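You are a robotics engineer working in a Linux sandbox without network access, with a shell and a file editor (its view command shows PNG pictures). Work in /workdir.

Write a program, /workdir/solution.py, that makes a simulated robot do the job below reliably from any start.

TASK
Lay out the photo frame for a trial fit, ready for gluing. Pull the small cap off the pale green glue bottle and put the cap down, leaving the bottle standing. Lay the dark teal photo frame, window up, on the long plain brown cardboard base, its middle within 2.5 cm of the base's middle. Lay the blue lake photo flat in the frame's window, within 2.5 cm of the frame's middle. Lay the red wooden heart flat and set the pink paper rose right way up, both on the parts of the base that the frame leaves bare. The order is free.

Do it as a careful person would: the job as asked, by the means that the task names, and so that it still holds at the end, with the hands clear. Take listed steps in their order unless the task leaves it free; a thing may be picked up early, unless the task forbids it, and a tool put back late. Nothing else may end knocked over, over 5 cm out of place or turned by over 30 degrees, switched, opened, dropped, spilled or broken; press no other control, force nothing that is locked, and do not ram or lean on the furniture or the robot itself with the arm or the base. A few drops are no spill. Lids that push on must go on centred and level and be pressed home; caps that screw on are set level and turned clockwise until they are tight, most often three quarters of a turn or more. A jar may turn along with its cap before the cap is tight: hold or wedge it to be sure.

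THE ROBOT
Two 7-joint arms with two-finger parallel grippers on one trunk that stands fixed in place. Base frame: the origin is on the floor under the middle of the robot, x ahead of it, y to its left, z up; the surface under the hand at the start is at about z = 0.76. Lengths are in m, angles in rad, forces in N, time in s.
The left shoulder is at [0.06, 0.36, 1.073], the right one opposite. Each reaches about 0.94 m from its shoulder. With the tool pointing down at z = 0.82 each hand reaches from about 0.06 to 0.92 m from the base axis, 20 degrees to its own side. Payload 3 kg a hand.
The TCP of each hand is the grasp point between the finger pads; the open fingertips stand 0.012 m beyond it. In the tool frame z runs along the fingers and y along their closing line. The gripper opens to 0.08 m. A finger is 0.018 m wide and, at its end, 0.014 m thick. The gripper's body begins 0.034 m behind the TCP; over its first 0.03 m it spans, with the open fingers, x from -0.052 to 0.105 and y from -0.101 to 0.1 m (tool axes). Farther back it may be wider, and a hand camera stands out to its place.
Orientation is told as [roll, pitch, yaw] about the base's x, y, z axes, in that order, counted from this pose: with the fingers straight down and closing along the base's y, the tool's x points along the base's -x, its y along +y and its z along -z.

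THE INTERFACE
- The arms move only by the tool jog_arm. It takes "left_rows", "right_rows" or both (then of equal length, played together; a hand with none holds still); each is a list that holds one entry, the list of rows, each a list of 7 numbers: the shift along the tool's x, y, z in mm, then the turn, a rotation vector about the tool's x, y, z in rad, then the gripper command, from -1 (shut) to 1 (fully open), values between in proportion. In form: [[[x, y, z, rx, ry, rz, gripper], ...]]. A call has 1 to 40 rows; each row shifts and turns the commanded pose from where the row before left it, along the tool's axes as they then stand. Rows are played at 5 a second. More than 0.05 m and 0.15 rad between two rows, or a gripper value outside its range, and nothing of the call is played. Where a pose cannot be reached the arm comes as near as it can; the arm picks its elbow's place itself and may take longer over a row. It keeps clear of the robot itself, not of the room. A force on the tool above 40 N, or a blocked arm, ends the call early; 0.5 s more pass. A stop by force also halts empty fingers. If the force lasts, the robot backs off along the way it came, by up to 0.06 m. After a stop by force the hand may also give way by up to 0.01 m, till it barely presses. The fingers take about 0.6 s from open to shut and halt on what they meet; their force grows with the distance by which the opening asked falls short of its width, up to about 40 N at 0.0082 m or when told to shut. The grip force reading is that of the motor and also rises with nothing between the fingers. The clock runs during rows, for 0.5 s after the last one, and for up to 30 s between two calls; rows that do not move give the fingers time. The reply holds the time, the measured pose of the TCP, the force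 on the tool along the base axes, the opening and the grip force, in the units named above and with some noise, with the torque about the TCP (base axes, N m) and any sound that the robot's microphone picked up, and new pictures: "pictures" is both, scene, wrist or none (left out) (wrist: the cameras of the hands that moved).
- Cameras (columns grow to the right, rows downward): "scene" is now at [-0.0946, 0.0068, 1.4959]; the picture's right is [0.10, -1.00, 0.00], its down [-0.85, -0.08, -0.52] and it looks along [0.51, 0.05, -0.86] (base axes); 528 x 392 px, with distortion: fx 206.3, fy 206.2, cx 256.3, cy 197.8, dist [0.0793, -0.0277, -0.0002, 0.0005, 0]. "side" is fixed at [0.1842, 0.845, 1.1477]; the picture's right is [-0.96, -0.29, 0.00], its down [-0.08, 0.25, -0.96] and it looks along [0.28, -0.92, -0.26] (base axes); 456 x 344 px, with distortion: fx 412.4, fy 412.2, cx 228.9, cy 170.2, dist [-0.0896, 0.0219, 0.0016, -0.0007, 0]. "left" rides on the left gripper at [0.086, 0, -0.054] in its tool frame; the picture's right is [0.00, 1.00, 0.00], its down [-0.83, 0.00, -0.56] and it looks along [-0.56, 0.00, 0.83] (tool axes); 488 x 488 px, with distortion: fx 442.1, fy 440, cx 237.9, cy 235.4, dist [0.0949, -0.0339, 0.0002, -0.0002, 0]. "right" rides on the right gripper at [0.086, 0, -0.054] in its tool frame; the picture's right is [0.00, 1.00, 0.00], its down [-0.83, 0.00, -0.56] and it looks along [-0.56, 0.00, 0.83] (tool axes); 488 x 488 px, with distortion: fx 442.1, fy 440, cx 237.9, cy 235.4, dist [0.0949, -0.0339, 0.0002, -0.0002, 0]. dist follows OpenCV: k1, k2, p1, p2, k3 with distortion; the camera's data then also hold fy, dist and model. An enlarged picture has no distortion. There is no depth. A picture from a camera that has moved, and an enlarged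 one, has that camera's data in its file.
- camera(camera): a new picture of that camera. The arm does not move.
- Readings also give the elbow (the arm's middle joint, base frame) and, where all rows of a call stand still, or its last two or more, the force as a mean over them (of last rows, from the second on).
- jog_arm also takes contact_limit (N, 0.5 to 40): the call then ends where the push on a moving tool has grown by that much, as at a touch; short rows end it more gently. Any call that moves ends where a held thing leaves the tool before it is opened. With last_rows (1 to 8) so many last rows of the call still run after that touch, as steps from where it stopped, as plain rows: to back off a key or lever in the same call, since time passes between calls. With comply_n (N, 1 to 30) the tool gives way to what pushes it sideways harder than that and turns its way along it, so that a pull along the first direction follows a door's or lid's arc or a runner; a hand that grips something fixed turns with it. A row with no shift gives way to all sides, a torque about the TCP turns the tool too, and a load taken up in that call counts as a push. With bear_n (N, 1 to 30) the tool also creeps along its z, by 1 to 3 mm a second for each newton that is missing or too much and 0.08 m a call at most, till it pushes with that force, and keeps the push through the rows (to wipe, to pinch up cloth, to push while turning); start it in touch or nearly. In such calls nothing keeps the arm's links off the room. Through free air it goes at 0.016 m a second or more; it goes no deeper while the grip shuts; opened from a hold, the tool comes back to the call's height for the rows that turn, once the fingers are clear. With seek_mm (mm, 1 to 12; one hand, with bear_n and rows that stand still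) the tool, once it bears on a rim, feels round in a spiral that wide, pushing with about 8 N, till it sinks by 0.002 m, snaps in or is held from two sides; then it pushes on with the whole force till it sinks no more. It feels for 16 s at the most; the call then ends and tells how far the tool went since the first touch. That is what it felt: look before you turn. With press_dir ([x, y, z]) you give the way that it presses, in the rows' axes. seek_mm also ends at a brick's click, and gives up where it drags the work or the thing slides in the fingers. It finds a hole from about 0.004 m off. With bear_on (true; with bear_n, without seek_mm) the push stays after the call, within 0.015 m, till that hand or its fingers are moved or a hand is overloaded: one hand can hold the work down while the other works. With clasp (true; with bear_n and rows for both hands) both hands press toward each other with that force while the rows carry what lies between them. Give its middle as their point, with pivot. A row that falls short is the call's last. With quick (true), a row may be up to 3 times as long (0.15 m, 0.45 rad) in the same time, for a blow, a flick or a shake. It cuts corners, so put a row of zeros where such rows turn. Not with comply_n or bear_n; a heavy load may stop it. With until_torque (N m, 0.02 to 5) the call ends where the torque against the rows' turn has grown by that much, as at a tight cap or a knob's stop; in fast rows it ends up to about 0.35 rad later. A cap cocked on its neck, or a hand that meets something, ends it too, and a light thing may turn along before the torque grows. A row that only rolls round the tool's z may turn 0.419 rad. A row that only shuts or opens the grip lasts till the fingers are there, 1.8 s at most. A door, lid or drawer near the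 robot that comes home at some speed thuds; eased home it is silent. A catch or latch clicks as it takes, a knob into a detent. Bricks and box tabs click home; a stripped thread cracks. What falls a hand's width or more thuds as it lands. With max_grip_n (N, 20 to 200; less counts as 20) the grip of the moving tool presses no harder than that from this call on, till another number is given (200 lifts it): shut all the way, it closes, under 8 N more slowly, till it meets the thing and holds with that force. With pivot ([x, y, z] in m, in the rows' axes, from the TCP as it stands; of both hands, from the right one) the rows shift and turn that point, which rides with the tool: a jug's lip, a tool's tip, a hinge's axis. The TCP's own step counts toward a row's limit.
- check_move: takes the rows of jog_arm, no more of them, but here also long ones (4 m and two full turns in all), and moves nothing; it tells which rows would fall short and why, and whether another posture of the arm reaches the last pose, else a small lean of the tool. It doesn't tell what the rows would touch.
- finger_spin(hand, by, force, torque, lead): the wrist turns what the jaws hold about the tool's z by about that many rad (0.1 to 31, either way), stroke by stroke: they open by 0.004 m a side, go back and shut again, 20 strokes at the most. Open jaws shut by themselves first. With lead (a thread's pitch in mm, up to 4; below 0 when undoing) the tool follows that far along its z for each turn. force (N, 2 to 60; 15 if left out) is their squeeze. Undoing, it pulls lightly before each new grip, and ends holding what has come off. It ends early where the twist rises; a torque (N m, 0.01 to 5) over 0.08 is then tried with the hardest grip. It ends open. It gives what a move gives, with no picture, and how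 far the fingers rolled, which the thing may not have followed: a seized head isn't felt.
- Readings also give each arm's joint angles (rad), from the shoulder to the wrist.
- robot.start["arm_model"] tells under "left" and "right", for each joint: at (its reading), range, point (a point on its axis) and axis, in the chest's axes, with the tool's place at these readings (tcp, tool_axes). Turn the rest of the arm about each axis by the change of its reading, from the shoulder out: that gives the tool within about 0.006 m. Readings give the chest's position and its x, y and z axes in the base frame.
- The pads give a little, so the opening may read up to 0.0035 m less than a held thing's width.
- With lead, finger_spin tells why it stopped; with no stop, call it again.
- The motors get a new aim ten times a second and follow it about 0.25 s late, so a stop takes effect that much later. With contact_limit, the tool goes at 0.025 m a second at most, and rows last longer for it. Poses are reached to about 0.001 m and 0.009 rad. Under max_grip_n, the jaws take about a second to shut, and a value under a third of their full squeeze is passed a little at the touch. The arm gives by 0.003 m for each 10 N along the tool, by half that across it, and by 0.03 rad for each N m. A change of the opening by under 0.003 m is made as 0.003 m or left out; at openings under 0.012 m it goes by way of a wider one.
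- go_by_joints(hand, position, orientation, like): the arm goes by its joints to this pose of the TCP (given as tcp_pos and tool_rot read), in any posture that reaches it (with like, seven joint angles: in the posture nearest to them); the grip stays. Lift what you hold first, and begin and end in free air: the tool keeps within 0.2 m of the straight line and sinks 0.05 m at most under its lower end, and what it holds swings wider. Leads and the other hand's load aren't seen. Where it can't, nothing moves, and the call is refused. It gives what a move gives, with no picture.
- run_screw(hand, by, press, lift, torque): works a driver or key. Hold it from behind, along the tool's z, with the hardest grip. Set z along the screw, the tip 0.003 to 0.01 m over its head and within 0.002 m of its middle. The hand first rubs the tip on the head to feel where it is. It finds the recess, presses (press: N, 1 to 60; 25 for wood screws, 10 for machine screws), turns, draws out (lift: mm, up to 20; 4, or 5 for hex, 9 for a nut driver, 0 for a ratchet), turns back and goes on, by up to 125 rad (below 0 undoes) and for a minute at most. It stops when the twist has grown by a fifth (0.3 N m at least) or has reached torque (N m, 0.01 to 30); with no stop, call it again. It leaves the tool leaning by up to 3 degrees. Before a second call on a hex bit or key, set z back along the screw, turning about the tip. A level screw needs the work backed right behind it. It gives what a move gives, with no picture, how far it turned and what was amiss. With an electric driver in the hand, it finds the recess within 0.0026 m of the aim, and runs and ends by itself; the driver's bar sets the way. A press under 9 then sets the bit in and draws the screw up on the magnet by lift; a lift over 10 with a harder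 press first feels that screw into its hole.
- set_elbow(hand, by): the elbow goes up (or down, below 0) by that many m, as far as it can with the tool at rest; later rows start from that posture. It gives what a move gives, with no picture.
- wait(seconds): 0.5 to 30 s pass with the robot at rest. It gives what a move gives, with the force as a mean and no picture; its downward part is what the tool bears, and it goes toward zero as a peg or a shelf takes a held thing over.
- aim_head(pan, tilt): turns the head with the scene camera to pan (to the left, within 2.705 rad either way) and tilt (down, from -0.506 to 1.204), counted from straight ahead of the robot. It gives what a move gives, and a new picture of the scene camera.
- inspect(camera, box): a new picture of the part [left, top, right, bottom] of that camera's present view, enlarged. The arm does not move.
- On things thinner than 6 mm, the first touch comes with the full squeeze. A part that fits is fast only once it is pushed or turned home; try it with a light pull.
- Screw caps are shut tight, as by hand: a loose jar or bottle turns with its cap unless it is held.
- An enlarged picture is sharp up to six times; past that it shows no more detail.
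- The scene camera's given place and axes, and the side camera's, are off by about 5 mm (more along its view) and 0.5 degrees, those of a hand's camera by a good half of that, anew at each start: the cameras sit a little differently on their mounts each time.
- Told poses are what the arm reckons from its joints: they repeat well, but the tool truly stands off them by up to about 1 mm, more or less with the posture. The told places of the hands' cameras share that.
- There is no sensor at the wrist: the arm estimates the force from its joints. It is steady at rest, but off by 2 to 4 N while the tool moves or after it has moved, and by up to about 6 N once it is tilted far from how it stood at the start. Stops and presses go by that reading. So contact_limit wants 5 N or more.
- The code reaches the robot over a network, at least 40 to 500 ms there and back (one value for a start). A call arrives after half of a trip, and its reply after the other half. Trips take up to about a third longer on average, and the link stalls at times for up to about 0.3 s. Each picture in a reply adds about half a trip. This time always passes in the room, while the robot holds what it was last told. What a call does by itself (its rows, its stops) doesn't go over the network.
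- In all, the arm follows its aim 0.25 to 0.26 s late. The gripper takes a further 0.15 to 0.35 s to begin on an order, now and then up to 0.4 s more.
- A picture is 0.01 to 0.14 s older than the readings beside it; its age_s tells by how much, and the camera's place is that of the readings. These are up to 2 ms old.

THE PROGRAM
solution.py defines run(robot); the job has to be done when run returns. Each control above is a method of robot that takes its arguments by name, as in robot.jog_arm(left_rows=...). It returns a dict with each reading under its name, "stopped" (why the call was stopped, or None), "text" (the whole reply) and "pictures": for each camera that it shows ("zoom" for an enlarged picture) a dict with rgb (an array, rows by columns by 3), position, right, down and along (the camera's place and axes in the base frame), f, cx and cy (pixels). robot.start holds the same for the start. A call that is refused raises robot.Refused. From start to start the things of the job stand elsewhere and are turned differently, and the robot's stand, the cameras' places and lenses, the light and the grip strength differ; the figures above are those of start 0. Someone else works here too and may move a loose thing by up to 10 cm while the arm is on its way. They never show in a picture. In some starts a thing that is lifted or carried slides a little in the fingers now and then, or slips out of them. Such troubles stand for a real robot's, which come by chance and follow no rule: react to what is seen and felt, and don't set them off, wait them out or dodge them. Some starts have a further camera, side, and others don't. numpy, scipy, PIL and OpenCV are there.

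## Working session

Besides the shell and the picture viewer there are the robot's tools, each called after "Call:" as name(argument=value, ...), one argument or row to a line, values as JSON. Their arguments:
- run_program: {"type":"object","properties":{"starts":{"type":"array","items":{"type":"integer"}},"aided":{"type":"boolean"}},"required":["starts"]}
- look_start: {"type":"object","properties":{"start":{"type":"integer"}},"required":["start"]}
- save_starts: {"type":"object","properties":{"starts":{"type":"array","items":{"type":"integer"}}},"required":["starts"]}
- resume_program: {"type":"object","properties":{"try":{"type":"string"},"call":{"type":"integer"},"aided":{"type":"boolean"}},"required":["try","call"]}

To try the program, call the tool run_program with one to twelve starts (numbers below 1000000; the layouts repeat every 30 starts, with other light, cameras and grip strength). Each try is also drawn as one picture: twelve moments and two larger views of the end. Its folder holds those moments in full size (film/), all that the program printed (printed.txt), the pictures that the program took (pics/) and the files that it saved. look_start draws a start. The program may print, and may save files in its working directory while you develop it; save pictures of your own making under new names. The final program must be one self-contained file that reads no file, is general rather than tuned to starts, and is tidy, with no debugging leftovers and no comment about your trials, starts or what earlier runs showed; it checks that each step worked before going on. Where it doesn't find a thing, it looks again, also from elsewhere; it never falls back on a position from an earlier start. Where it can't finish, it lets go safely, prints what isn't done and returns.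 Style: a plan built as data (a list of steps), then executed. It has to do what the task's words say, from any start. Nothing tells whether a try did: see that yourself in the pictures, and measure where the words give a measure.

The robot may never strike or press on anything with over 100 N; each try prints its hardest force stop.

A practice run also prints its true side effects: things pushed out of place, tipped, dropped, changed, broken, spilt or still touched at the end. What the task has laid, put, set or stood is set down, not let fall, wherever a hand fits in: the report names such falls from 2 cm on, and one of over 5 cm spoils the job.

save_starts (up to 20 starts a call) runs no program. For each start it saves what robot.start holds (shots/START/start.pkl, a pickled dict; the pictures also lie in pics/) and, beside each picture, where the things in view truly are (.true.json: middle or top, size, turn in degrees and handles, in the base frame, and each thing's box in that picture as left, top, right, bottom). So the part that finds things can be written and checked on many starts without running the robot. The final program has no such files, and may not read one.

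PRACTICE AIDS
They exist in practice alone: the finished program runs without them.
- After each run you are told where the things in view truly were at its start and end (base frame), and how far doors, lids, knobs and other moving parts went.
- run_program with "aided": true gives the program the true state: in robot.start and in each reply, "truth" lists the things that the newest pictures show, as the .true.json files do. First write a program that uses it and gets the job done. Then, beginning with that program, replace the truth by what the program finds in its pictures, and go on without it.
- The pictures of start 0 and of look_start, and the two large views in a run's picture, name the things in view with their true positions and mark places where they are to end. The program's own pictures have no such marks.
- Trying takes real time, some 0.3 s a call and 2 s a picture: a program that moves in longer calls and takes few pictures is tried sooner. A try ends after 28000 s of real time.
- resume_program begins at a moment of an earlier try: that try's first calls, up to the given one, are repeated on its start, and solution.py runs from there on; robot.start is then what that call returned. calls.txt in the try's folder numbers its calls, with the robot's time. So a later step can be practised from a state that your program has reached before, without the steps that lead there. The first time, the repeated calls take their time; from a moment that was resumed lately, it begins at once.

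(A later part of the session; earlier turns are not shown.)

View /tmp/m.png

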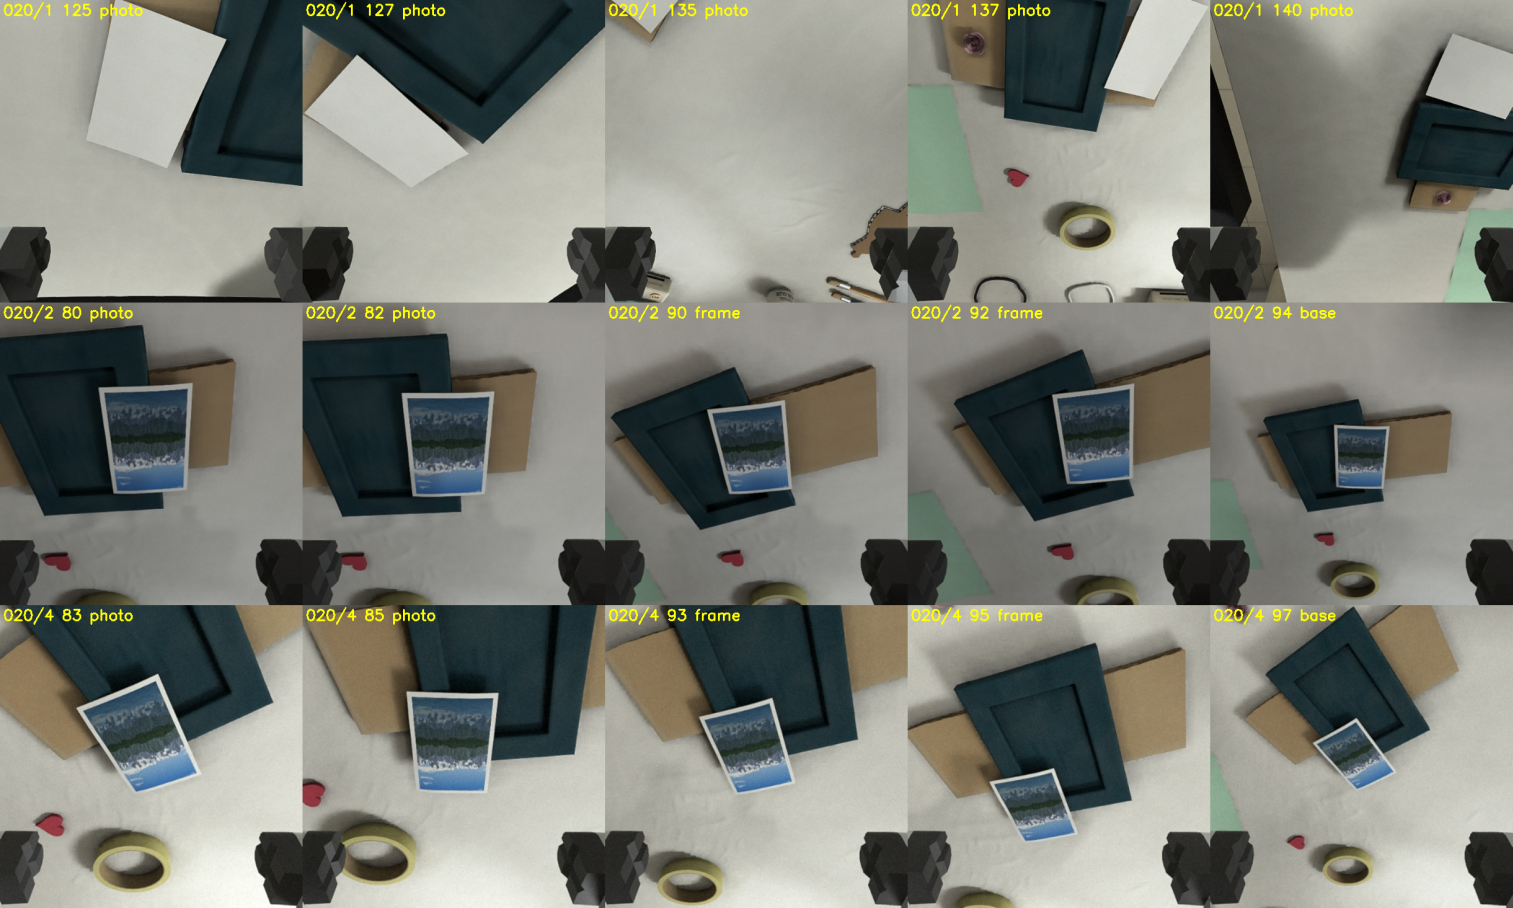

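```bash
cd /workdir; grep -n -m3 'no clear way' runs/020_start1/log.txt; n=$(grep -n -m1 'no clear way' runs/020_start1/log.txt | cut -d: -f1); sed -n "$((n-22)),$((n+12))p" runs/020_start1/log.txt | cut -c1-140; echo; sed -n '/CHAOS/q;p' runs/020_start1/log.txt | grep -v '^  ' | grep -v window | cut -c1-130 | sed -n '9,$p'; tail -5 runs/020_start1/log.txt | cut -c1-150
```

```text
299:PRINT Trying to lay the heart on the base: no clear way for the right arm.
304:PRINT Trying to lay the heart on the base: no clear way for the right arm.
308:PRINT Trying to lay the heart on the base: no clear way for the right arm.
PRINT Trying to lay the heart on the base: the right hand did not get there: stopped in row 5 (right hand): the held thing left the tool; th
  230 t=469.5 jog r n=4 p=[0.6576, -0.3433, 0.8029] F=[0.7, 2.7, -2.5] op=0.0 
  231 t=471.1 jog r n=2 p=[0.6576, -0.3433, 0.8029] F=[0.7, 2.7, -2.5] op=0.0199 
  232 t=474.5 jog r n=12 p=[0.6577, -0.3443, 0.9704] F=[0.2, 2.5, -2.1] op=0.0199 
  233 t=476.4 jog r n=2 p=[0.6019, -0.3561, 1.0086] F=[-0.1, 3.5, -2.6] op=0.0801 
 see 234 frame 0.91 [ 0.5051 -0.299   0.77  ] -7.8 err [ 0.1 -1.   0. ] 0.2 
 see 234 base 0.40 NONE 
 see 234 rose 0.84 [ 0.4909 -0.3839  0.77  ] 0.0 err [0.9 0.1 0. ] 0.0 
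  235 t=479.6 jog r n=8 p=[0.6018, -0.2397, 1.0084] F=[-0.3, 0.6, -0.6] op=0.0801 
 see 236 frame 0.92 [ 0.5047 -0.299   0.77  ] -7.8 err [-0.3 -1.   0. ] 0.2 
 see 236 base 0.38 NONE 
 see 236 rose 0.92 [ 0.4907 -0.3837  0.77  ] 0.0 err [0.7 0.3 0. ] 0.0 
  237 t=484.4 go_ r n=0 p=[0.4198, -0.4497, 1.1502] F=[-0.4, 3.8, -1.4] op=0.0801 
  238 t=485.6 jog r n=2 p=[0.42, -0.4498, 1.1501] F=[-0.5, 2.6, -2.2] op=0.0801 
 survey base 0.48 [0.7008 0.399  0.76  ] 84.4 err [196.8 695.    0. ] 2.4
 survey photo 0.15 NONE
  244 t=494.4 go_ r n=0 p=[0.6176, 0.2562, 0.9791] F=[-0.1, 2.9, -0.5] op=0.0801 
  245 t=495.7 jog r n=2 p=[0.6187, 0.2563, 0.9795] F=[0.1, 2.4, 0.0] op=0.0801 
 see 246 base 0.60 [0.7072 0.4144 0.76  ] 86.1 err [203.2 710.4   0. ] 4.1 
  247 t=498.6 jog r n=3 p=[0.6045, 0.2366, 0.9397] F=[-0.2, 2.8, -1.8] op=0.0801 
 see 248 base 0.59 [0.7063 0.4148 0.76  ] 86.4 err [202.3 710.8   0. ] 4.4 
  249 t=500.6 jog r n=1 p=[0.6048, 0.2365, 0.9697] F=[0.1, 2.6, 0.1] op=0.0801 
PRINT Trying to lay the heart on the base: no clear way for the right arm.
  250 t=502.8 jog r n=3 p=[0.5991, 0.2259, 0.9976] F=[-0.6, 2.0, -0.7] op=0.0801 
  251 t=504.7 jog r n=2 p=[0.6032, 0.2374, 0.9399] F=[1.5, 3.1, 0.0] op=0.0801 
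 see 252 base 0.58 [0.7062 0.4148 0.76  ] 86.3 err [202.2 710.8   0. ] 4.3 
  253 t=506.5 jog r n=1 p=[0.6034, 0.2374, 0.9701] F=[0.7, 3.2, -1.1] op=0.0801 
PRINT Trying to lay the heart on the base: no clear way for the right arm.
  254 t=509.0 jog r n=2 p=[0.6032, 0.2368, 0.941] F=[0.3, 2.7, -0.5] op=0.0801 
 see 255 base 0.58 [0.7064 0.415  0.76  ] 86.3 err [202.4 711.    0. ] 4.3 
  256 t=510.7 jog r n=1 p=[0.6033, 0.2365, 0.969] F=[0.9, 3.7, -1.2] op=0.0801 
PRINT Trying to lay the heart on the base: no clear way for the right arm.
  257 t=512.7 jog r n=3 p=[0.5965, 0.2257, 0.9966] F=[0.3, 2.7, -1.0] op=0.0801 
  258 t=514.5 jog r n=2 p=[0.6037, 0.2379, 0.941] F=[1.4, 2.2, 0.5] op=0.0801 
 see 259 base 0.58 [0.7063 0.4148 0.76  ] 86.3 err [202.3 710.8   0. ] 4.3 

 see 10 frame 0.94 [ 0.366  -0.0355  0.76  ] 0.1 err [3.  1.5 0. ] 0.1 
 see 14 frame 0.94 [ 0.3589 -0.0398  0.76  ] -0.0 err [-4.1 -2.8  0. ] -0.0 
 trued [-2.2 -3.6  0. ] [5.2 6.3 0. ]
STEP hold the bottle 14
 see 16 bottle 0.79 [0.7259 0.0827 0.76  ] 0.0 err [-0.1 -0.3  0. ] -0.0 
 see 18 bottle 0.72 [0.7259 0.0824 0.76  ] 0.0 err [-0.1 -0.6  0. ] -0.0 
 see 20 bottle 0.83 [0.7267 0.081  0.76  ] 0.0 err [ 0.7 -2.   0. ] -0.0 
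STEP pull the cap off and put it down 25
 see 29 bottle 0.76 [0.5044 0.2991 0.76  ] 0.0 err [ 0.4 -1.9 -1. ] -0.0 
STEP move the rose out of the frame's way 38
 see 40 base 0.91 [ 0.5033 -0.2984  0.76  ] 82.1 err [-0.7 -2.4  0. ] 0.1 
 see 40 rose 0.84 [ 0.4135 -0.3634  0.76  ] 0.0 err [1.5 0.6 0. ] 0.0 
 see 42 rose 0.78 [ 0.4125 -0.3643  0.76  ] 0.0 err [ 0.5 -0.3  0. ] 0.0 
 see 54 base 0.88 [ 0.5031 -0.2985  0.76  ] 82.0 err [-0.9 -2.5  0. ] 0.0 
 see 54 rose 0.83 [ 0.4912 -0.3841  0.77  ] 0.0 err [ 0.2 -0.1  0. ] 0.0 
STEP lay the frame on the base 54
 see 56 base 0.88 [ 0.5014 -0.2985  0.76  ] 82.0 err [-2.6 -2.5  0. ] 0.0 
 see 56 rose 0.84 [ 0.491  -0.3844  0.77  ] 0.0 err [ 0.  -0.4  0. ] 0.0 
 see 58 frame 0.92 [ 0.3627 -0.0375  0.76  ] 0.1 err [-0.3 -0.5  0. ] 0.1 
PRINT Trying to lay the frame on the base: the frame is not in the fingers (opening 0.0000 m).
 see 66 base 0.88 [ 0.5034 -0.2984  0.76  ] 82.0 err [-0.6 -2.4  0. ] 0.0 
 see 66 rose 0.77 [ 0.491  -0.3841  0.77  ] 0.0 err [-0.  -0.1  0. ] 0.0 
 see 68 frame 0.93 [ 0.3393 -0.1286  0.76  ] -1.8 err [-0.7 -0.6  0. ] 0.2 
 see 70 frame 0.93 [ 0.34   -0.1288  0.76  ] -2.1 err [-0.  -0.8  0. ] -0.1 
PRINT Trying to lay the frame on the base: the right hand did not get there: stopped in row 16 (right hand): the held thing left t
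 see 79 frame 0.90 [ 0.4566 -0.2473  0.76  ] -2.1 err [-1.4  6.7  0. ] 4.9 
 see 79 base 0.71 [ 0.5034 -0.2985  0.76  ] 82.0 err [-0.6 -2.5  0. ] -0.0 
 see 79 rose 0.77 [ 0.4907 -0.3838  0.77  ] 0.0 err [-0.3  0.2  0. ] 0.0 
 see 81 frame 0.93 [ 0.4546 -0.2554  0.76  ] -8.3 err [-3.4 -1.4  0. ] -1.3 
 see 93 frame 0.92 [ 0.5049 -0.299   0.77  ] -7.6 err [-0.1 -1.   0. ] 0.4 
 see 93 base 0.68 [ 0.5008 -0.298   0.76  ] 82.1 err [-3.2 -2.   0. ] 0.1 
 see 93 rose 0.84 [ 0.491 -0.384  0.77 ] 0.0 err [ 1. -0.  0.] 0.0 
 edge 0.2233 -> 0.2195
 see 97 photo 0.75 [ 0.5994 -0.0606  0.76  ] 6.8 err [-0.6 -0.4  0. ] 0.0  corners [0, 0, 0, 0] top 2
 see 107 frame 0.92 [ 0.5046 -0.2989  0.77  ] -7.6 err [-0.4 -0.9  0. ] 0.4 
 see 111 photo 0.50 [2.374e-01 1.000e-04 7.600e-01] -0.4 err [-0.1 -0.9  1. ] -0.4  corners [-1, -1, 0, 0] top 2
PRINT Trying to set the rose on the base: no clear way for the right arm.
  506 t=929.8 jog r n=3 p=[0.5966, 0.2129, 0.9966] F=[0.0, 3.3, 0.2] op=0.0801 
STEP take the right hand clear 506
  507 t=934.4 jog r n=18 p=[0.4175, -0.4494, 1.1486] F=[0.4, 1.3, -2.0] op=0.0801 
PRINT Not done: lay the frame on the base; lay the photo in the window; lay the heart on the base; set the rose on the base.
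```

```bash
cd /workdir; ls; ls src dev; wc -l src/*; cat src/a_head.py src/b_arm.py
```

```text
dev
final.py
mont.py
pics
runs
shots
solution.py
src
start0
tab.py
dev:
aided.py
chaos.py
e1.py
e2.py
e3.py
e4.py
e5.py
e6.py
e7.py
e8.py
e9.py
exp_bottle.py
kin0.py
lay.py
mk.sh
mk2.sh
mka.sh
mkchaos.py
mm.py
mock.py
p.py
plan0.py
plan1.py
plan2.py
rect.py
shots.py
spy.py
stats.py
sub.py
v0.py
v1.py
v2.py
v3.py
w1.py
w2.py
xlib.py

src:
a_head.py
b_arm.py
c_hand.py
d_vision.py
e_job.py
f_work.py
g_plan.py
  126 src/a_head.py
  153 src/b_arm.py
  105 src/c_hand.py
  316 src/d_vision.py
  220 src/e_job.py
  487 src/f_work.py
   59 src/g_plan.py
 1466 total
"""Trial fit of a photo frame: uncap the glue, then lay heart, rose, frame and photo on the base.

The head camera finds the things and a hand camera measures each one just before it is taken.
Lengths are in metres, angles in radians, and places in the robot's base frame.
"""
from collections import namedtuple
from itertools import product

import cv2
import numpy as np
from scipy import ndimage, optimize
from scipy.spatial.transform import Rotation

DEG = np.pi / 180
UP = np.array([0.0, 0.0, 1.0])
TABLE = 0.76
TRAVEL_HEIGHT = 0.97

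# Length, width and height of the things.
SIZE = {
    'base': (0.235, 0.088, 0.010),
    'frame': (0.154, 0.110, 0.010),
    'photo': (0.097, 0.064, 0.001),
    'heart': (0.029, 0.032, 0.004),
    'rose': (0.025, 0.025, 0.012),
    'bottle': (0.039, 0.039, 0.132),
    'cap': (0.015, 0.015, 0.023),
}
WINDOW = (0.111, 0.070)
WINDOW_FLOOR = 0.004
CAP_SEAT = 0.109

# The hand, in tool axes.
OPEN = 0.08
FINGERTIP = 0.012
FINGER_HALF_WIDTH = 0.009
FINGER_THICKNESS = 0.014
CAMERA_PLACE = np.array([0.086, 0.0, -0.054])
CAMERA_AXIS = np.array([-0.5625, 0.0, 0.8268])
TOOL_AT_REST = np.diag([-1.0, 1.0, -1.0])

Pose = namedtuple('Pose', 'at axes')
Thing = namedtuple('Thing', 'at yaw')  # the middle of its underside, and the way its length points
Box = namedtuple('Box', 'at yaw length width top')


class Setback(Exception):
    """A try at a step did not work out; the step may be tried again."""


# ---------------------------------------------------------------- geometry

def turned(vector):
    return Rotation.from_rotvec(vector).as_matrix()


def flat(angle):
    return np.array([np.cos(angle), np.sin(angle), 0.0])


def bearing(vector):
    return np.arctan2(vector[1], vector[0])


def wrap(angle, period=2 * np.pi):
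    return (angle + period / 2) % period - period / 2


def apart(a, b):
    return np.hypot(a[0] - b[0], a[1] - b[1])


def at_height(point, z):
    return np.array([point[0], point[1], z])


def tool(heading, dip=90 * DEG, roll=0.0):
    """Tool axes: fingers along heading, dipped below level; with no roll the camera is on top."""
    z = np.cos(dip) * flat(heading) - np.sin(dip) * UP
    x = np.sin(dip) * flat(heading) + np.cos(dip) * UP
    return np.column_stack([x, np.cross(z, x), z]) @ turned([0, 0, roll])


def shifted(pose, vector):
    return Pose(pose.at + vector, pose.axes)


def raised(pose, z):
    return Pose(at_height(pose.at, max(z, pose.at[2])), pose.axes)


def backed(pose, distance):
    return shifted(pose, -distance * pose.axes[:, 2])


def carried(pose, start, end):
    """Where a hand that holds a thing at start has to be for the thing to be at end."""
    spin = turned((end.yaw - start.yaw) * UP)
    return Pose(end.at + spin @ (pose.at - start.at), spin @ pose.axes)


def to_world(thing, local):
    return thing.at + np.asarray(local) @ turned(thing.yaw * UP).T


def to_local(thing, points):
    return (np.asarray(points) - thing.at) @ turned(thing.yaw * UP)


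def box_of(name, thing):
    length, width, height = SIZE[name]
    return Box(thing.at, thing.yaw, length, width, thing.at[2] + height)


def box_gap(box, points):
    """Signed distance of points from a box that reaches down to the floor."""
    local = to_local(box, points)
    out = np.stack([np.abs(local[..., 0]) - box.length / 2, np.abs(local[..., 1]) - box.width / 2,
                    np.asarray(points)[..., 2] - box.top])
    return np.linalg.norm(np.maximum(out, 0), axis=0) + np.minimum(out.max(0), 0)


def lattice(*axes):
    return np.array(list(product(*axes)), float)


# ---------------------------------------------------------------- arm model and choice of routes

# Points on the skin of the hand without its fingers: body, side block and camera.
HAND_SKIN = np.vstack([
    lattice([-0.022, 0.022], np.linspace(-0.1, 0.1, 11), [-0.037]),
    lattice([-0.032, 0.032], np.linspace(-0.102, 0.102, 9), [-0.07, -0.11]),
    lattice([-0.052], [-0.017, 0, 0.017], [-0.035, -0.07]),
    lattice([0.055, 0.083, 0.108], [-0.013, 0.013], [-0.05, -0.08])])
FINGER_SKIN = lattice([-0.009, 0.009], np.linspace(-0.058, 0.058, 5), [0.012])
LINK_RADII = np.array([0.045, 0.05, 0.055, 0.06, 0.06, 0.06, 0.06, 0.06, 0.07])

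Option = namedtuple('Option', 'poses cost note', defaults=(0.0, None))
Route = namedtuple('Route', 'poses note joints straight merit')


class Arm:
    """Kinematics of one arm, for many postures at once."""

    def __init__(self, model, chest):
        self.rest = np.array(model['at'])
        self.low, self.high = np.array(model['range']).T
        self.points = np.array(model['point']) + chest
        self.axes = np.array(model['axis']) / np.linalg.norm(model['axis'], axis=1)[:, None]
        self.cross = [np.cross(np.eye(3), axis) for axis in self.axes]
        self.tcp = np.array(model['tcp']) + chest
        self.tool_axes = np.array(model['tool_axes']).T
        self.shoulder = self.points[0]
        self.seeds = np.random.default_rng(0).uniform(
            [-1.6, -0.3, -1.6, 0.9, -2.6, 0.3, -3.3], [1.6, 1.2, 1.6, 2.4, 2.6, 2.4, 1.8], (14, 7))

    def forward(self, joints):
        """TCP, tool axes, joint points and joint axes of each posture."""
        spin, shift = np.tile(np.eye(3), (len(joints), 1, 1)), np.zeros((len(joints), 3))
        points, axes = [], []
        for angle, point, axis, cross in zip((joints - self.rest).T, self.points, self.axes, self.cross):
            points.append(spin @ point + shift)
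            axes.append(spin @ axis)
            angle = angle[:, None, None]
            spin = spin @ (np.eye(3) + np.sin(angle) * cross + (1 - np.cos(angle)) * (cross @ cross))
            shift = points[-1] - spin @ point
        return spin @ self.tcp + shift, spin @ self.tool_axes, np.stack(points, 1), np.stack(axes, 1)

    def follow(self, joints, goal, centring=0.0):
        """One least-motion step toward the goal poses; also gives the miss before the step."""
        at, axes, points, spins = self.forward(joints)
        turn = Rotation.from_matrix(goal.axes @ axes.transpose(0, 2, 1)).as_rotvec()
        miss = np.hstack([goal.at - at, 0.3 * turn])
        rates = np.concatenate([np.cross(spins, at[:, None] - points), 0.3 * spins], 2)
        drift = -centring * ((2 * joints - self.high - self.low) / (self.high - self.low)) ** 3
        wanted = (miss - np.einsum('nj,njk->nk', drift, rates))[..., None]
        for _ in range(2):
            square = rates.transpose(0, 2, 1) @ rates + 1e-5 * np.eye(6)
            step = drift + (rates @ np.linalg.solve(square, wanted))[..., 0]
            stopped = ((joints <= self.low) & (step < 0)) | ((joints >= self.high) & (step > 0))
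            if not stopped.any():
                break
            rates[stopped] = 0
        step /= np.maximum(1, np.abs(step).max(1, keepdims=True) / 0.4)
        return np.clip(joints + step, self.low, self.high), np.linalg.norm(miss, axis=1)

    def links(self, joints):
        """Middles of balls of LINK_RADII that cover wrist, forearm and elbow."""
        at, axes, points, spins = self.forward(joints)
        elbow, wrist, sideways = points[:, 3], points[:, 4], 0.065 * spins[:, 5]
        behind = [at - back * axes[:, :, 2] for back in (0.125, 0.165, 0.215)]
        forearm = [wrist + part * (elbow - wrist) for part in (0.3, 0.6, 1.0)]
        return np.stack([*behind, wrist - sideways / 2, wrist, wrist + sideways, *forearm], 1)

    def ease(self, joints, room):
        """How well each posture keeps off joint stops, full stretch and the room: 1 is well, 0 not at all."""
        stops = np.minimum(joints - self.low, self.high - joints).min(1)
        links = self.links(joints)
        gap = np.minimum(room.gap(links, targets=False), room.robot_gap(links)) - LINK_RADII
        return np.min([0.05 + stops / 0.3, (joints[:, 3] - 0.5) / 0.3, gap.min(1) / 0.02], axis=0)

    def track(self, joints, path, room, hand_ease):
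        """Follows straight moves between poses as the controller does; gives the end and the least ease."""
        least = np.ones(len(joints))
        for start, end in zip(path, path[1:]):
            turn = Rotation.from_matrix(start.axes.transpose(0, 2, 1) @ end.axes).as_rotvec()
            least[np.linalg.norm(turn, axis=1) > 170 * DEG] = 0  # a half turn might go either way round
            count = int(1 + max(np.abs(end.at - start.at).max() / 0.04, np.abs(turn).max() / 0.2))
            for part in np.arange(1, count + 1) / count:
                goal = Pose(start.at + part * (end.at - start.at), start.axes @ turned(part * turn))
                for _ in range(3):
                    joints, miss = self.follow(joints, goal)
                least = np.min([least, self.ease(joints, room), hand_ease(goal), 2 - miss / 0.001], axis=0)
        return joints, least

    def swings(self, now, goals, room):
        """Postures for each goal pose, and the ease of going to them by the joints."""
        rows = np.repeat(np.arange(len(goals.at)), len(self.seeds))
        joints = np.tile(self.seeds, (len(goals.at), 1))
        for count in range(45):
            joints, miss = self.follow(joints, Pose(goals.at[rows], goals.axes[rows]), centring=0.25 * (count < 38))
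        ease = np.where(miss < 0.0005, 1.0, -1.0)
        for part in np.linspace(0.1, 1, 10):
            between = now + part * (joints - now)
            ease = np.min([ease, self.ease(between, room), room.travel_ease(Pose(*self.forward(between)[:2]))], axis=0)
        return rows, joints, ease

    def choose(self, now, options, room, swing=False):
        """The best of some routes of equal length, or None; it begins by a straight move or a swing of the joints."""
        def spread(rows):
            return [Pose(np.array([options[i].poses[k].at for i in rows]),
                         np.array([options[i].poses[k].axes for i in rows]))
                    for k in range(len(options[0].poses))]

        rows = np.arange(len(options))
        here, firsts = np.tile(now, (len(rows), 1)), spread(rows)[0]
        joints, ease = self.track(here, [Pose(*self.forward(here)[:2]), firsts], room, room.travel_ease)
        if swing:
            rows, joints, ease = map(np.concatenate, zip((rows, joints, ease), self.swings(now, firsts, room)))
        straight = np.arange(len(rows)) < len(options)
        rows, joints, straight, ease = (values[ease > 0] for values in (rows, joints, straight, ease))
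        if len(rows):
            ease = np.minimum(ease, self.track(joints, spread(rows), room, room.work_ease)[1])
        if not np.any(ease > 0):
            return None
        costs = np.array([option.cost for option in options])
        merit = np.where(ease > 0, ease - costs[rows] + costs.min(), -np.inf)
        best = np.argmax(merit - 0.1 * ~straight - 0.03 * np.abs(joints - now).sum(1))
        return Route(options[rows[best]].poses, options[rows[best]].note, joints[best], straight[best], merit[best])


class Room:
    """What an arm has to keep clear of: furniture, things, the head's mast and the other arm."""

    PLATFORM = Box(np.array([-0.14, 0.0, 0.0]), 0.0, 0.6, 0.96, 0.74)
    MAST = Box(np.array([-0.13, 0.0, 0.0]), 0.0, 0.16, 0.16, 1.6)

    def __init__(self, edge, boxes, targets, balls, radii):
        self.boxes = [self.PLATFORM, self.MAST, Box(np.array([edge + 1, 0, 0]), 0.0, 2.0, 3.0, TABLE), *boxes]
        self.targets, self.balls, self.radii = targets, balls, radii

    def gap(self, points, targets=True):
        return np.min([box_gap(box, points) for box in self.boxes + (self.targets if targets else [])], axis=0)

    def robot_gap(self, points):
        square = (points ** 2).sum(-1)[..., None] + (self.balls ** 2).sum(-1) - 2 * points @ self.balls.T
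        return (np.sqrt(np.maximum(square, 0)) - self.radii).min(-1)

    def travel_ease(self, poses):
        """On the way the whole hand keeps well off everything."""
        skin = poses.at[:, None] + np.vstack([HAND_SKIN, FINGER_SKIN]) @ poses.axes.transpose(0, 2, 1)
        return (np.minimum(self.gap(skin), self.robot_gap(skin)).min(1) - 0.01) / 0.015

    def work_ease(self, poses):
        """At work the body of the hand keeps just off everything but what it is to carry."""
        skin = poses.at[:, None] + HAND_SKIN @ poses.axes.transpose(0, 2, 1)
        return np.minimum(self.gap(skin, targets=False), self.robot_gap(skin)).min(1) / 0.01
```

```bash
cd /workdir; cat src/c_hand.py src/g_plan.py
```

```text
# ---------------------------------------------------------------- moving a hand

class Hand:
    """One arm of the robot, with its latest readings."""

    def __init__(self, robot, side):
        self.robot, self.side, self.reading = robot, side, robot.start
        self.arm = Arm(robot.start['arm_model'][side], np.array(robot.start['chest position']))
        self.rest = Pose(np.array([0.42, 0.45 if side == 'left' else -0.45, 1.15]), TOOL_AT_REST)
        self.asked = OPEN
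        self.camera_error = np.zeros(3)

    @property
    def pose(self):
        turn = Rotation.from_euler('xyz', self.reading[self.side + '_tool_rot']).as_matrix()
        return Pose(np.array(self.reading[self.side + '_tcp_pos']), turn @ TOOL_AT_REST)

    @property
    def joints(self):
        return np.array(self.reading[self.side + '_joint angles'])

    @property
    def opening(self):
        return self.reading[self.side + '_opening']

    def is_at(self, pose, distance=0.008, angle=4 * DEG):
        turn = Rotation.from_matrix(self.pose.axes.T @ pose.axes).magnitude()
        return np.linalg.norm(self.pose.at - pose.at) < distance and turn < angle

    def balls(self):
        """Middles and radii of balls that cover this arm and its hand."""
        skin = self.pose.at + HAND_SKIN @ self.pose.axes.T
        return np.vstack([self.arm.links(self.joints[None])[0], skin]), np.r_[LINK_RADII, [0.005] * len(skin)]

    def send(self, rows, **options):
        """Plays rows with the grip as last asked; gives the reason for a stop, if there was one."""
        rows = [[*map(float, row), float(np.clip(2 * self.asked / OPEN - 1, -1, 1))] for row in rows]
        for first in range(0, len(rows), 40):
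            self.reading = self.robot.jog_arm(**{self.side + '_rows': [rows[first:first + 40]]}, **options)
            if self.reading['stopped']:
                break
        return self.reading['stopped']

    def play(self, poses, step, **options):
        rows, (at, axes) = [], self.pose
        for goal in poses:
            turn = Rotation.from_matrix(axes.T @ goal.axes).as_rotvec()
            count = int(1 + max(np.linalg.norm(goal.at - at) / step, np.linalg.norm(turn) / min(0.14, 6 * step + 0.03)))
            for _ in range(count):
                rows.append([*(1000 * (goal.at - at) @ axes / count), *(turn / count)])
                axes = axes @ turned(turn / count)
            at = goal.at
        return self.send(rows, **options)

    def move(self, *poses, step=0.04):
        """Goes through free air, in rows of at most the given length."""
        stop = self.play(poses, step)
        if stop or not self.is_at(poses[-1]):
            raise Setback(f'the {self.side} hand did not get there: {stop or "it fell short"}')

    def feel(self, pose, step=0.0012):
        """Goes slowly toward a pose; tells whether it met something. A touch well short of it has to be felt twice."""
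        met = None
        for _ in range(4):
            if not self.play([pose], step, contact_limit=6):
                return False
            if met is not None and np.linalg.norm(self.pose.at - met) < 0.0015:
                break
            met = self.pose.at
            short = np.linalg.norm(pose.at - met)
            if short < 0.004:
                break
            self.play([shifted(self.pose, 0.003 * (met - pose.at) / short)], 0.003)
        return True

    def jaws(self, width, force=200):
        self.asked = width
        return self.send([[0] * 6] * (2 if width else 4), max_grip_n=force)

    def begin(self, options, room):
        """Picks the best of some routes and goes to its first pose, from above if there is no good straight way."""
        route = self.arm.choose(self.joints, options, room)
        if route and route.merit > 0.85:
            self.move(route.poses[0])
            return route
        if self.pose.at[2] < TRAVEL_HEIGHT - 0.01:
            self.play([raised(self.pose, TRAVEL_HEIGHT)], 0.04)
        options = [option._replace(poses=[raised(option.poses[0], TRAVEL_HEIGHT), *option.poses]) for option in options]
        route = self.arm.choose(self.joints, options, room, swing=True)
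        if route is None:
            raise Setback(f'no clear way for the {self.side} arm')
        above = route.poses[0]
        if not route.straight:
            self.reading = self.robot.go_by_joints(
                hand=self.side, position=above.at.tolist(), like=route.joints.tolist(),
                orientation=Rotation.from_matrix(above.axes @ TOOL_AT_REST).as_euler('xyz').tolist())
        self.move(*route.poses[:2])
        return route._replace(poses=route.poses[1:])

    def picture(self):
        picture = dict(self.robot.camera(camera=self.side)['pictures'][self.side])
        picture['position'] = picture['position'] + self.pose.axes @ self.camera_error
        return picture


# ---------------------------------------------------------------- the plan

Step = namedtuple('Step', 'goal hand action is_done needs', defaults=(lambda job: True,))
TRIES = 6


def trim_step(goal, name, is_done):
    return Step(goal, 'right', lambda job: job.lay_trim(name), lambda job: is_done(job, name))


def parking_step(side):
    return Step(f'take the {side} hand clear', side, lambda job: job.park(getattr(job, side)),
                lambda job: getattr(job, side).is_at(getattr(job, side).rest))


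PREPARING = [
    Step('look over the table', 'right', Job.survey, lambda job: job.chart is not None),
    Step('true the cameras', 'right', Job.true_cameras, lambda job: job.cameras_trued),
    Step('hold the bottle', 'left', Job.hold_bottle, lambda job: job.bottle_held),
]
UNCAPPING = [
    Step('pull the cap off and put it down', 'right', Job.uncap, lambda job: job.cap_off, lambda job: job.bottle_held),
]
CLEARING = [trim_step(f"move the {name} out of the frame's way", name, Job.off_frame_place) for name in ('heart', 'rose')]
LAYING = [
    Step('lay the frame on the base', 'right', Job.lay_frame, Job.frame_on_base),
    Step('lay the photo in the window', 'right', Job.lay_photo, lambda job: job.photo_seated, Job.frame_on_base),
    trim_step('lay the heart on the base', 'heart', Job.on_bare_base),
    trim_step('set the rose on the base', 'rose', Job.on_bare_base),
]
TIDYING = [
    parking_step('right'),
    Step('stand the bottle back in its place', 'left', Job.return_bottle, Job.bottle_stands_free),
    parking_step('left'),
]
REVIEWING = [Step('look over the finished work', 'right', Job.review, lambda job: job.reviewed)]
# Later rounds of laying mend whatever has shifted meanwhile, or is found amiss in the review.
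PLAN = PREPARING + UNCAPPING + CLEARING + 2 * LAYING + TIDYING + REVIEWING + 2 * LAYING + TIDYING


def carry_out(job, step):
    """Tries a step till its check holds; a step whose check already holds is passed over."""
    job.poor_views = []
    for _ in range(TRIES):
        if step.is_done(job) or not step.needs(job):
            return
        try:
            step.action(job)
        except (Setback, job.robot.Refused) as setback:
            print(f'Trying to {step.goal}: {setback}.')
            job.let_go(step.hand)


def run(robot):
    job = Job(robot)
    for step in PLAN:
        carry_out(job, step)
    undone = [step.goal for step in UNCAPPING + LAYING + TIDYING if not step.is_done(job)]
    print('Not done: ' + '; '.join(undone) + '.' if undone else 'All done.')
```

```bash
cd /workdir; cat src/e_job.py
```

```text
# ---------------------------------------------------------------- knowing where the things are

VIEW_DISTANCE = {'base': 0.36, 'frame': 0.26, 'photo': 0.22, 'heart': 0.18, 'rose': 0.18, 'bottle': 0.27}
SEEN_WITH = {'base': ('frame', 'heart', 'rose'), 'frame': ('photo',), 'photo': ('frame',)}
THINGS = ('frame', 'base', 'photo', 'heart', 'rose', 'bottle')  # the frame comes first, as it may hide the base
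ROUND = np.arange(-180, 180, 30) * DEG


def view_of(name, thing, axes):
    """The pose with these tool axes from which the hand camera has a thing in its middle."""
    middle = thing.at + UP * SIZE[name][2] / 2
    return Pose(middle - axes @ (CAMERA_PLACE + VIEW_DISTANCE[name] * CAMERA_AXIS), axes)


def leanings(heading, place, shoulder):
    """Upright tool axes and, for a place far from or close to the shoulder, leaning ones; with their costs."""
    outward, reach = np.sign(np.cos(heading - bearing(place - shoulder))), apart(place, shoulder)
    leans = [0, 12, 24] if reach > 0.73 else [0, -12] if reach < 0.33 else [0]
    return [(tool(heading, (90 - outward * lean) * DEG), abs(lean) / 40) for lean in leans]


def views_of(name, thing, hand, headings=ROUND):
    return [Option([view_of(name, thing, axes)], cost) for heading in headings
            for axes, cost in leanings(heading, thing.at, hand.arm.shoulder)]


class Bench:
    """What is known of the table and the things on it, and the ways of finding out."""

    def __init__(self, robot):
        self.robot = robot
        self.left, self.right = Hand(robot, 'left'), Hand(robot, 'right')
        self.things = {}
        self.presumed = set()  # things that were handled and have not been seen since
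        self.view, self.unseen = None, []  # a hand camera's latest chart, and what was missed in it
        self.edge = Room.PLATFORM.at[0] + Room.PLATFORM.length / 2
        self.chart = self.free_space = None
        self.head_error = np.zeros(3)
        self.cameras_trued = self.bottle_held = False
        self.window = None  # its outline, in the frame's own axes
        self.photo_seated = False
        self.poor_views = []

    def known(self, *names):
        return all(name in self.things and name not in self.presumed for name in names)

    def presume(self, name, place, yaw):
        self.things[name] = self.lying(name, place, yaw)
        self.presumed.add(name)

    def room(self, hand, target=None):
        other = self.right if hand is self.left else self.left
        boxes = {name: box_of(name, thing) for name, thing in self.things.items()}
        targets = [boxes.pop(target)] if target in boxes else []
        return Room(self.edge, list(boxes.values()), targets, *other.balls())

    def space(self, points, *without):
        """How far places on the table are from clutter and from the known things."""
        ground = np.asarray(points) * [1, 1, 0]
        gaps = [box_gap(box_of(name, thing), ground) for name, thing in self.things.items() if name not in without]
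        return np.min([self.chart.sample(self.free_space, ground + TABLE * UP - self.head_error, 0), *gaps], axis=0)

    def lying(self, name, place, yaw):
        """A thing at a place, at the height of what it would lie on there."""
        ground, height = at_height(place, 0), TABLE
        base, frame = self.things.get('base'), self.things.get('frame')
        if name not in ('base', 'bottle') and base and box_gap(box_of('base', base), ground) < 0:
            height += SIZE['base'][2]
        if name not in ('base', 'bottle', 'frame') and frame and box_gap(box_of('frame', frame), ground) < 0:
            inside = np.all(np.abs(to_local(frame, ground)[:2]) < np.array(WINDOW) / 2)
            height = frame.at[2] + (WINDOW_FLOOR if inside else SIZE['frame'][2])
        return Thing(at_height(place, height), yaw)

    def park(self, hand):
        if not hand.is_at(hand.rest):
            hand.begin([Option([hand.rest])], self.room(hand))

    def spotted(self, view, name, allowed):
        """A thing as a chart shows it among the allowed cells, or None."""
        z = self.things[name].at[2] if name in self.things else TABLE
        cover = [box_of('frame', self.things['frame'])] if name == 'base' and 'frame' in self.things else []
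        places = view.at_level(z + SIZE[name][2])
        on_table = (places[..., 0] > self.edge - 0.02) & (places[..., 0] < 1.05) & (places[..., 1] < 0.48)
        score, thing = spot(view, name, view.seen & on_table & allowed(places), z, cover)
        if score < LEAST_SCORE[name]:
            return None
        level = self.lying(name, thing.at, thing.yaw).at[2]
        return thing._replace(at=view.eye + (thing.at - view.eye) * view.scale(z) / view.scale(level))

    def survey(self, ruled_out=()):
        """Looks for all missing things with the head camera, but not at places that are ruled out."""
        for hand in (self.right,) if self.bottle_held else (self.right, self.left):
            self.park(hand)
        pictures = [{**picture, 'position': picture['position'] + self.head_error} for picture in survey_pictures(self.robot)]
        view = View(pictures, [0.7, 0.0], 1.25, 0.002)
        if self.chart is None:
            self.edge = view.table_edge(0.6, 0.14, np.linspace(-0.3, 0.3, 61)) or self.edge
        view.balance(self.edge)
        for name in THINGS:
            thing = self.things.get(name) or self.spotted(view, name, lambda places: np.all(
                [np.linalg.norm((places - place)[..., :2], axis=-1) > 0.04 for place in ruled_out], axis=0))
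            if thing:
                self.things[name] = thing
        if self.chart is None:
            self.chart = view
            self.free_space = view.free_space(self.edge, [box_of(*item) for item in self.things.items()])

    def find(self, name, ruled_out=()):
        """Looks for a missing thing with the head camera, then with a hand camera from over several parts of the table."""
        if name not in self.things:
            self.survey(ruled_out)
        hand, side = (self.left, 1) if name == 'bottle' else (self.right, -1)
        for out, across in ((0.4, 0.03), (0.4, 0.3), (0.15, 0.3), (0.15, 0.03), (0.3, -0.15), (0.3, 0.15)):
            if name in self.things:
                return
            station = Thing(np.array([self.edge + out, side * across, TABLE]), 0.0)
            hand.begin(self.shunning(views_of('base', station, hand)), self.room(hand))
            self.measure(hand, name)
        if name not in self.things:
            self.poor_views.append(hand.pose.axes)
            raise Setback(f'the {name} was not found')

    def see(self, view, name):
        """Measures a thing near where it was, or anywhere in the chart if it is missing; tells whether it shows."""
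        old = self.things.get(name)
        thing = self.spotted(view, name, lambda places: old is None or np.linalg.norm(places - old.at, axis=-1) < 0.2)
        thing = thing and refine(view, name, thing)
        if thing and old and name not in PATCH:
            thing = thing._replace(yaw=old.yaw + wrap(thing.yaw - old.yaw, np.pi))
        if thing:
            self.things[name] = thing
            self.presumed.discard(name)
        return bool(thing)

    def measure(self, hand, name):
        """Measures a thing, and what lies on or under it, in a new picture of a hand camera; tells whether all of them show."""
        view = self.view = hand_view(hand.picture()).balance(self.edge)
        names = [name] + [other for other in SEEN_WITH.get(name, ()) if {name, other} <= set(self.things)
                          and apart(self.things[other].at, self.things[name].at) < max(SIZE[name] + SIZE[other]) / 2 + 0.01]
        self.unseen = [other for other in THINGS if other in names and not self.see(view, other)]
        outline = name == 'frame' and not self.unseen and window_outline(view, self.things['frame'])
        if outline:
            self.window = outline._replace(thing=Thing(to_local(self.things['frame'], outline.thing.at), 0.0))
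        if name in ('frame', 'photo'):
            self.photo_seated = (len(names) == 2 and not self.unseen
                                 and lies_within(view, self.window_at(SIZE['frame'][2]), self.things['photo']))
        return not self.unseen

    def window_at(self, height):
        """The middle of the window at a height over the frame's underside."""
        frame = self.things['frame']
        return Thing(to_world(frame, at_height(self.window.thing.at if self.window else [0, 0], height)), frame.yaw)

    def shunning(self, options):
        """Makes routes dearer that begin with a view from which something did not show or did not work."""
        def dislike(axes):
            return sum(0.7 for poor in self.poor_views if (poor @ CAMERA_AXIS) @ (axes @ CAMERA_AXIS) > np.cos(28 * DEG))

        return [option._replace(cost=option.cost + dislike(option.poses[0].axes)) for option in options]

    def sight(self, hand, name, options_for):
        """Looks at a thing from the start of the best route to it; gives that route as it suits what was seen."""
        ruled_out, misses = [], 0
        for _ in range(7):
            self.find(name, ruled_out)
            hand.asked = OPEN
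            hand.begin(self.shunning(options_for(self.things[name])), self.room(hand, name))
            if self.measure(hand, name):
                near = [option for option in options_for(self.things[name]) if hand.is_at(option.poses[0], 0.035, 20 * DEG)]
                route = hand.arm.choose(hand.joints, near, self.room(hand, name)) if near else None
                if route:
                    return route
                continue
            self.poor_views.append(hand.pose.axes)
            misses += 1
            if misses % 2 == 0 or name == 'bottle':
                lost = {other: self.things.pop(other) for other in self.unseen}
                ruled_out += [lost[name].at] if name in lost and misses > 2 else []
        raise Setback(f'there was no good view of the {name}')

    def look(self, name, headings=ROUND):
        self.sight(self.right, name, lambda thing: views_of(name, thing, self.right, headings))
        return self.things[name]

    def look_at_edge(self):
        """Measures the table's front edge from above, where nothing hangs before it."""
        hand = self.right
        hand.begin(views_of('frame', Thing(np.array([self.edge, 0.02, TABLE]), 0.0), hand, [0.0]), self.room(hand))
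        edge = hand_view(hand.picture()).table_edge(self.edge + 0.05, self.edge - 0.05, np.linspace(-0.07, 0.11, 61))
        if edge is None:
            raise Setback("the table's edge did not show")
        self.edge = edge

    def true_cameras(self):
        """Finds how far the right hand's and the head's camera are off their given places, from two views of the frame."""
        hand = self.right
        self.find('frame')
        surveyed, frames, effects, heights = self.things['frame'], [], [], []
        for heading in (90 * DEG, -90 * DEG):
            frames.append(self.look('frame', [heading]))
            if self.window is None:
                raise Setback("the frame's window did not show")
            axes, eye = hand.pose.axes, hand.pose.at + hand.pose.axes @ CAMERA_PLACE
            ray = frames[-1].at - eye
            effects.append((axes - np.outer(ray, axes[2]) / ray[2])[:2])
            heights.append([*axes[2], -ray[2] * (1 / self.window.scale - 1)])
        height = np.mean(heights, axis=0)
        error = np.linalg.solve(np.vstack([effects[0] - effects[1], height[:3]]), [*(frames[1].at - frames[0].at)[:2], height[3]])
        if np.linalg.norm(np.cross(error, CAMERA_AXIS)) > 0.011 or abs(frames[1].yaw - frames[0].yaw) > 2 * DEG:
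            raise Setback('the two views of the frame do not agree')
        hand.camera_error = error
        frame = frames[1]._replace(at=frames[1].at + np.r_[effects[1] @ error, 0])
        if apart(frame.at, surveyed.at) < 0.03:
            self.head_error = at_height(frame.at - surveyed.at, 0)
            self.edge += self.head_error[0]
            self.things = {name: thing._replace(at=thing.at + self.head_error) for name, thing in self.things.items()}
        self.things['frame'] = frame
        self.cameras_trued = True
```

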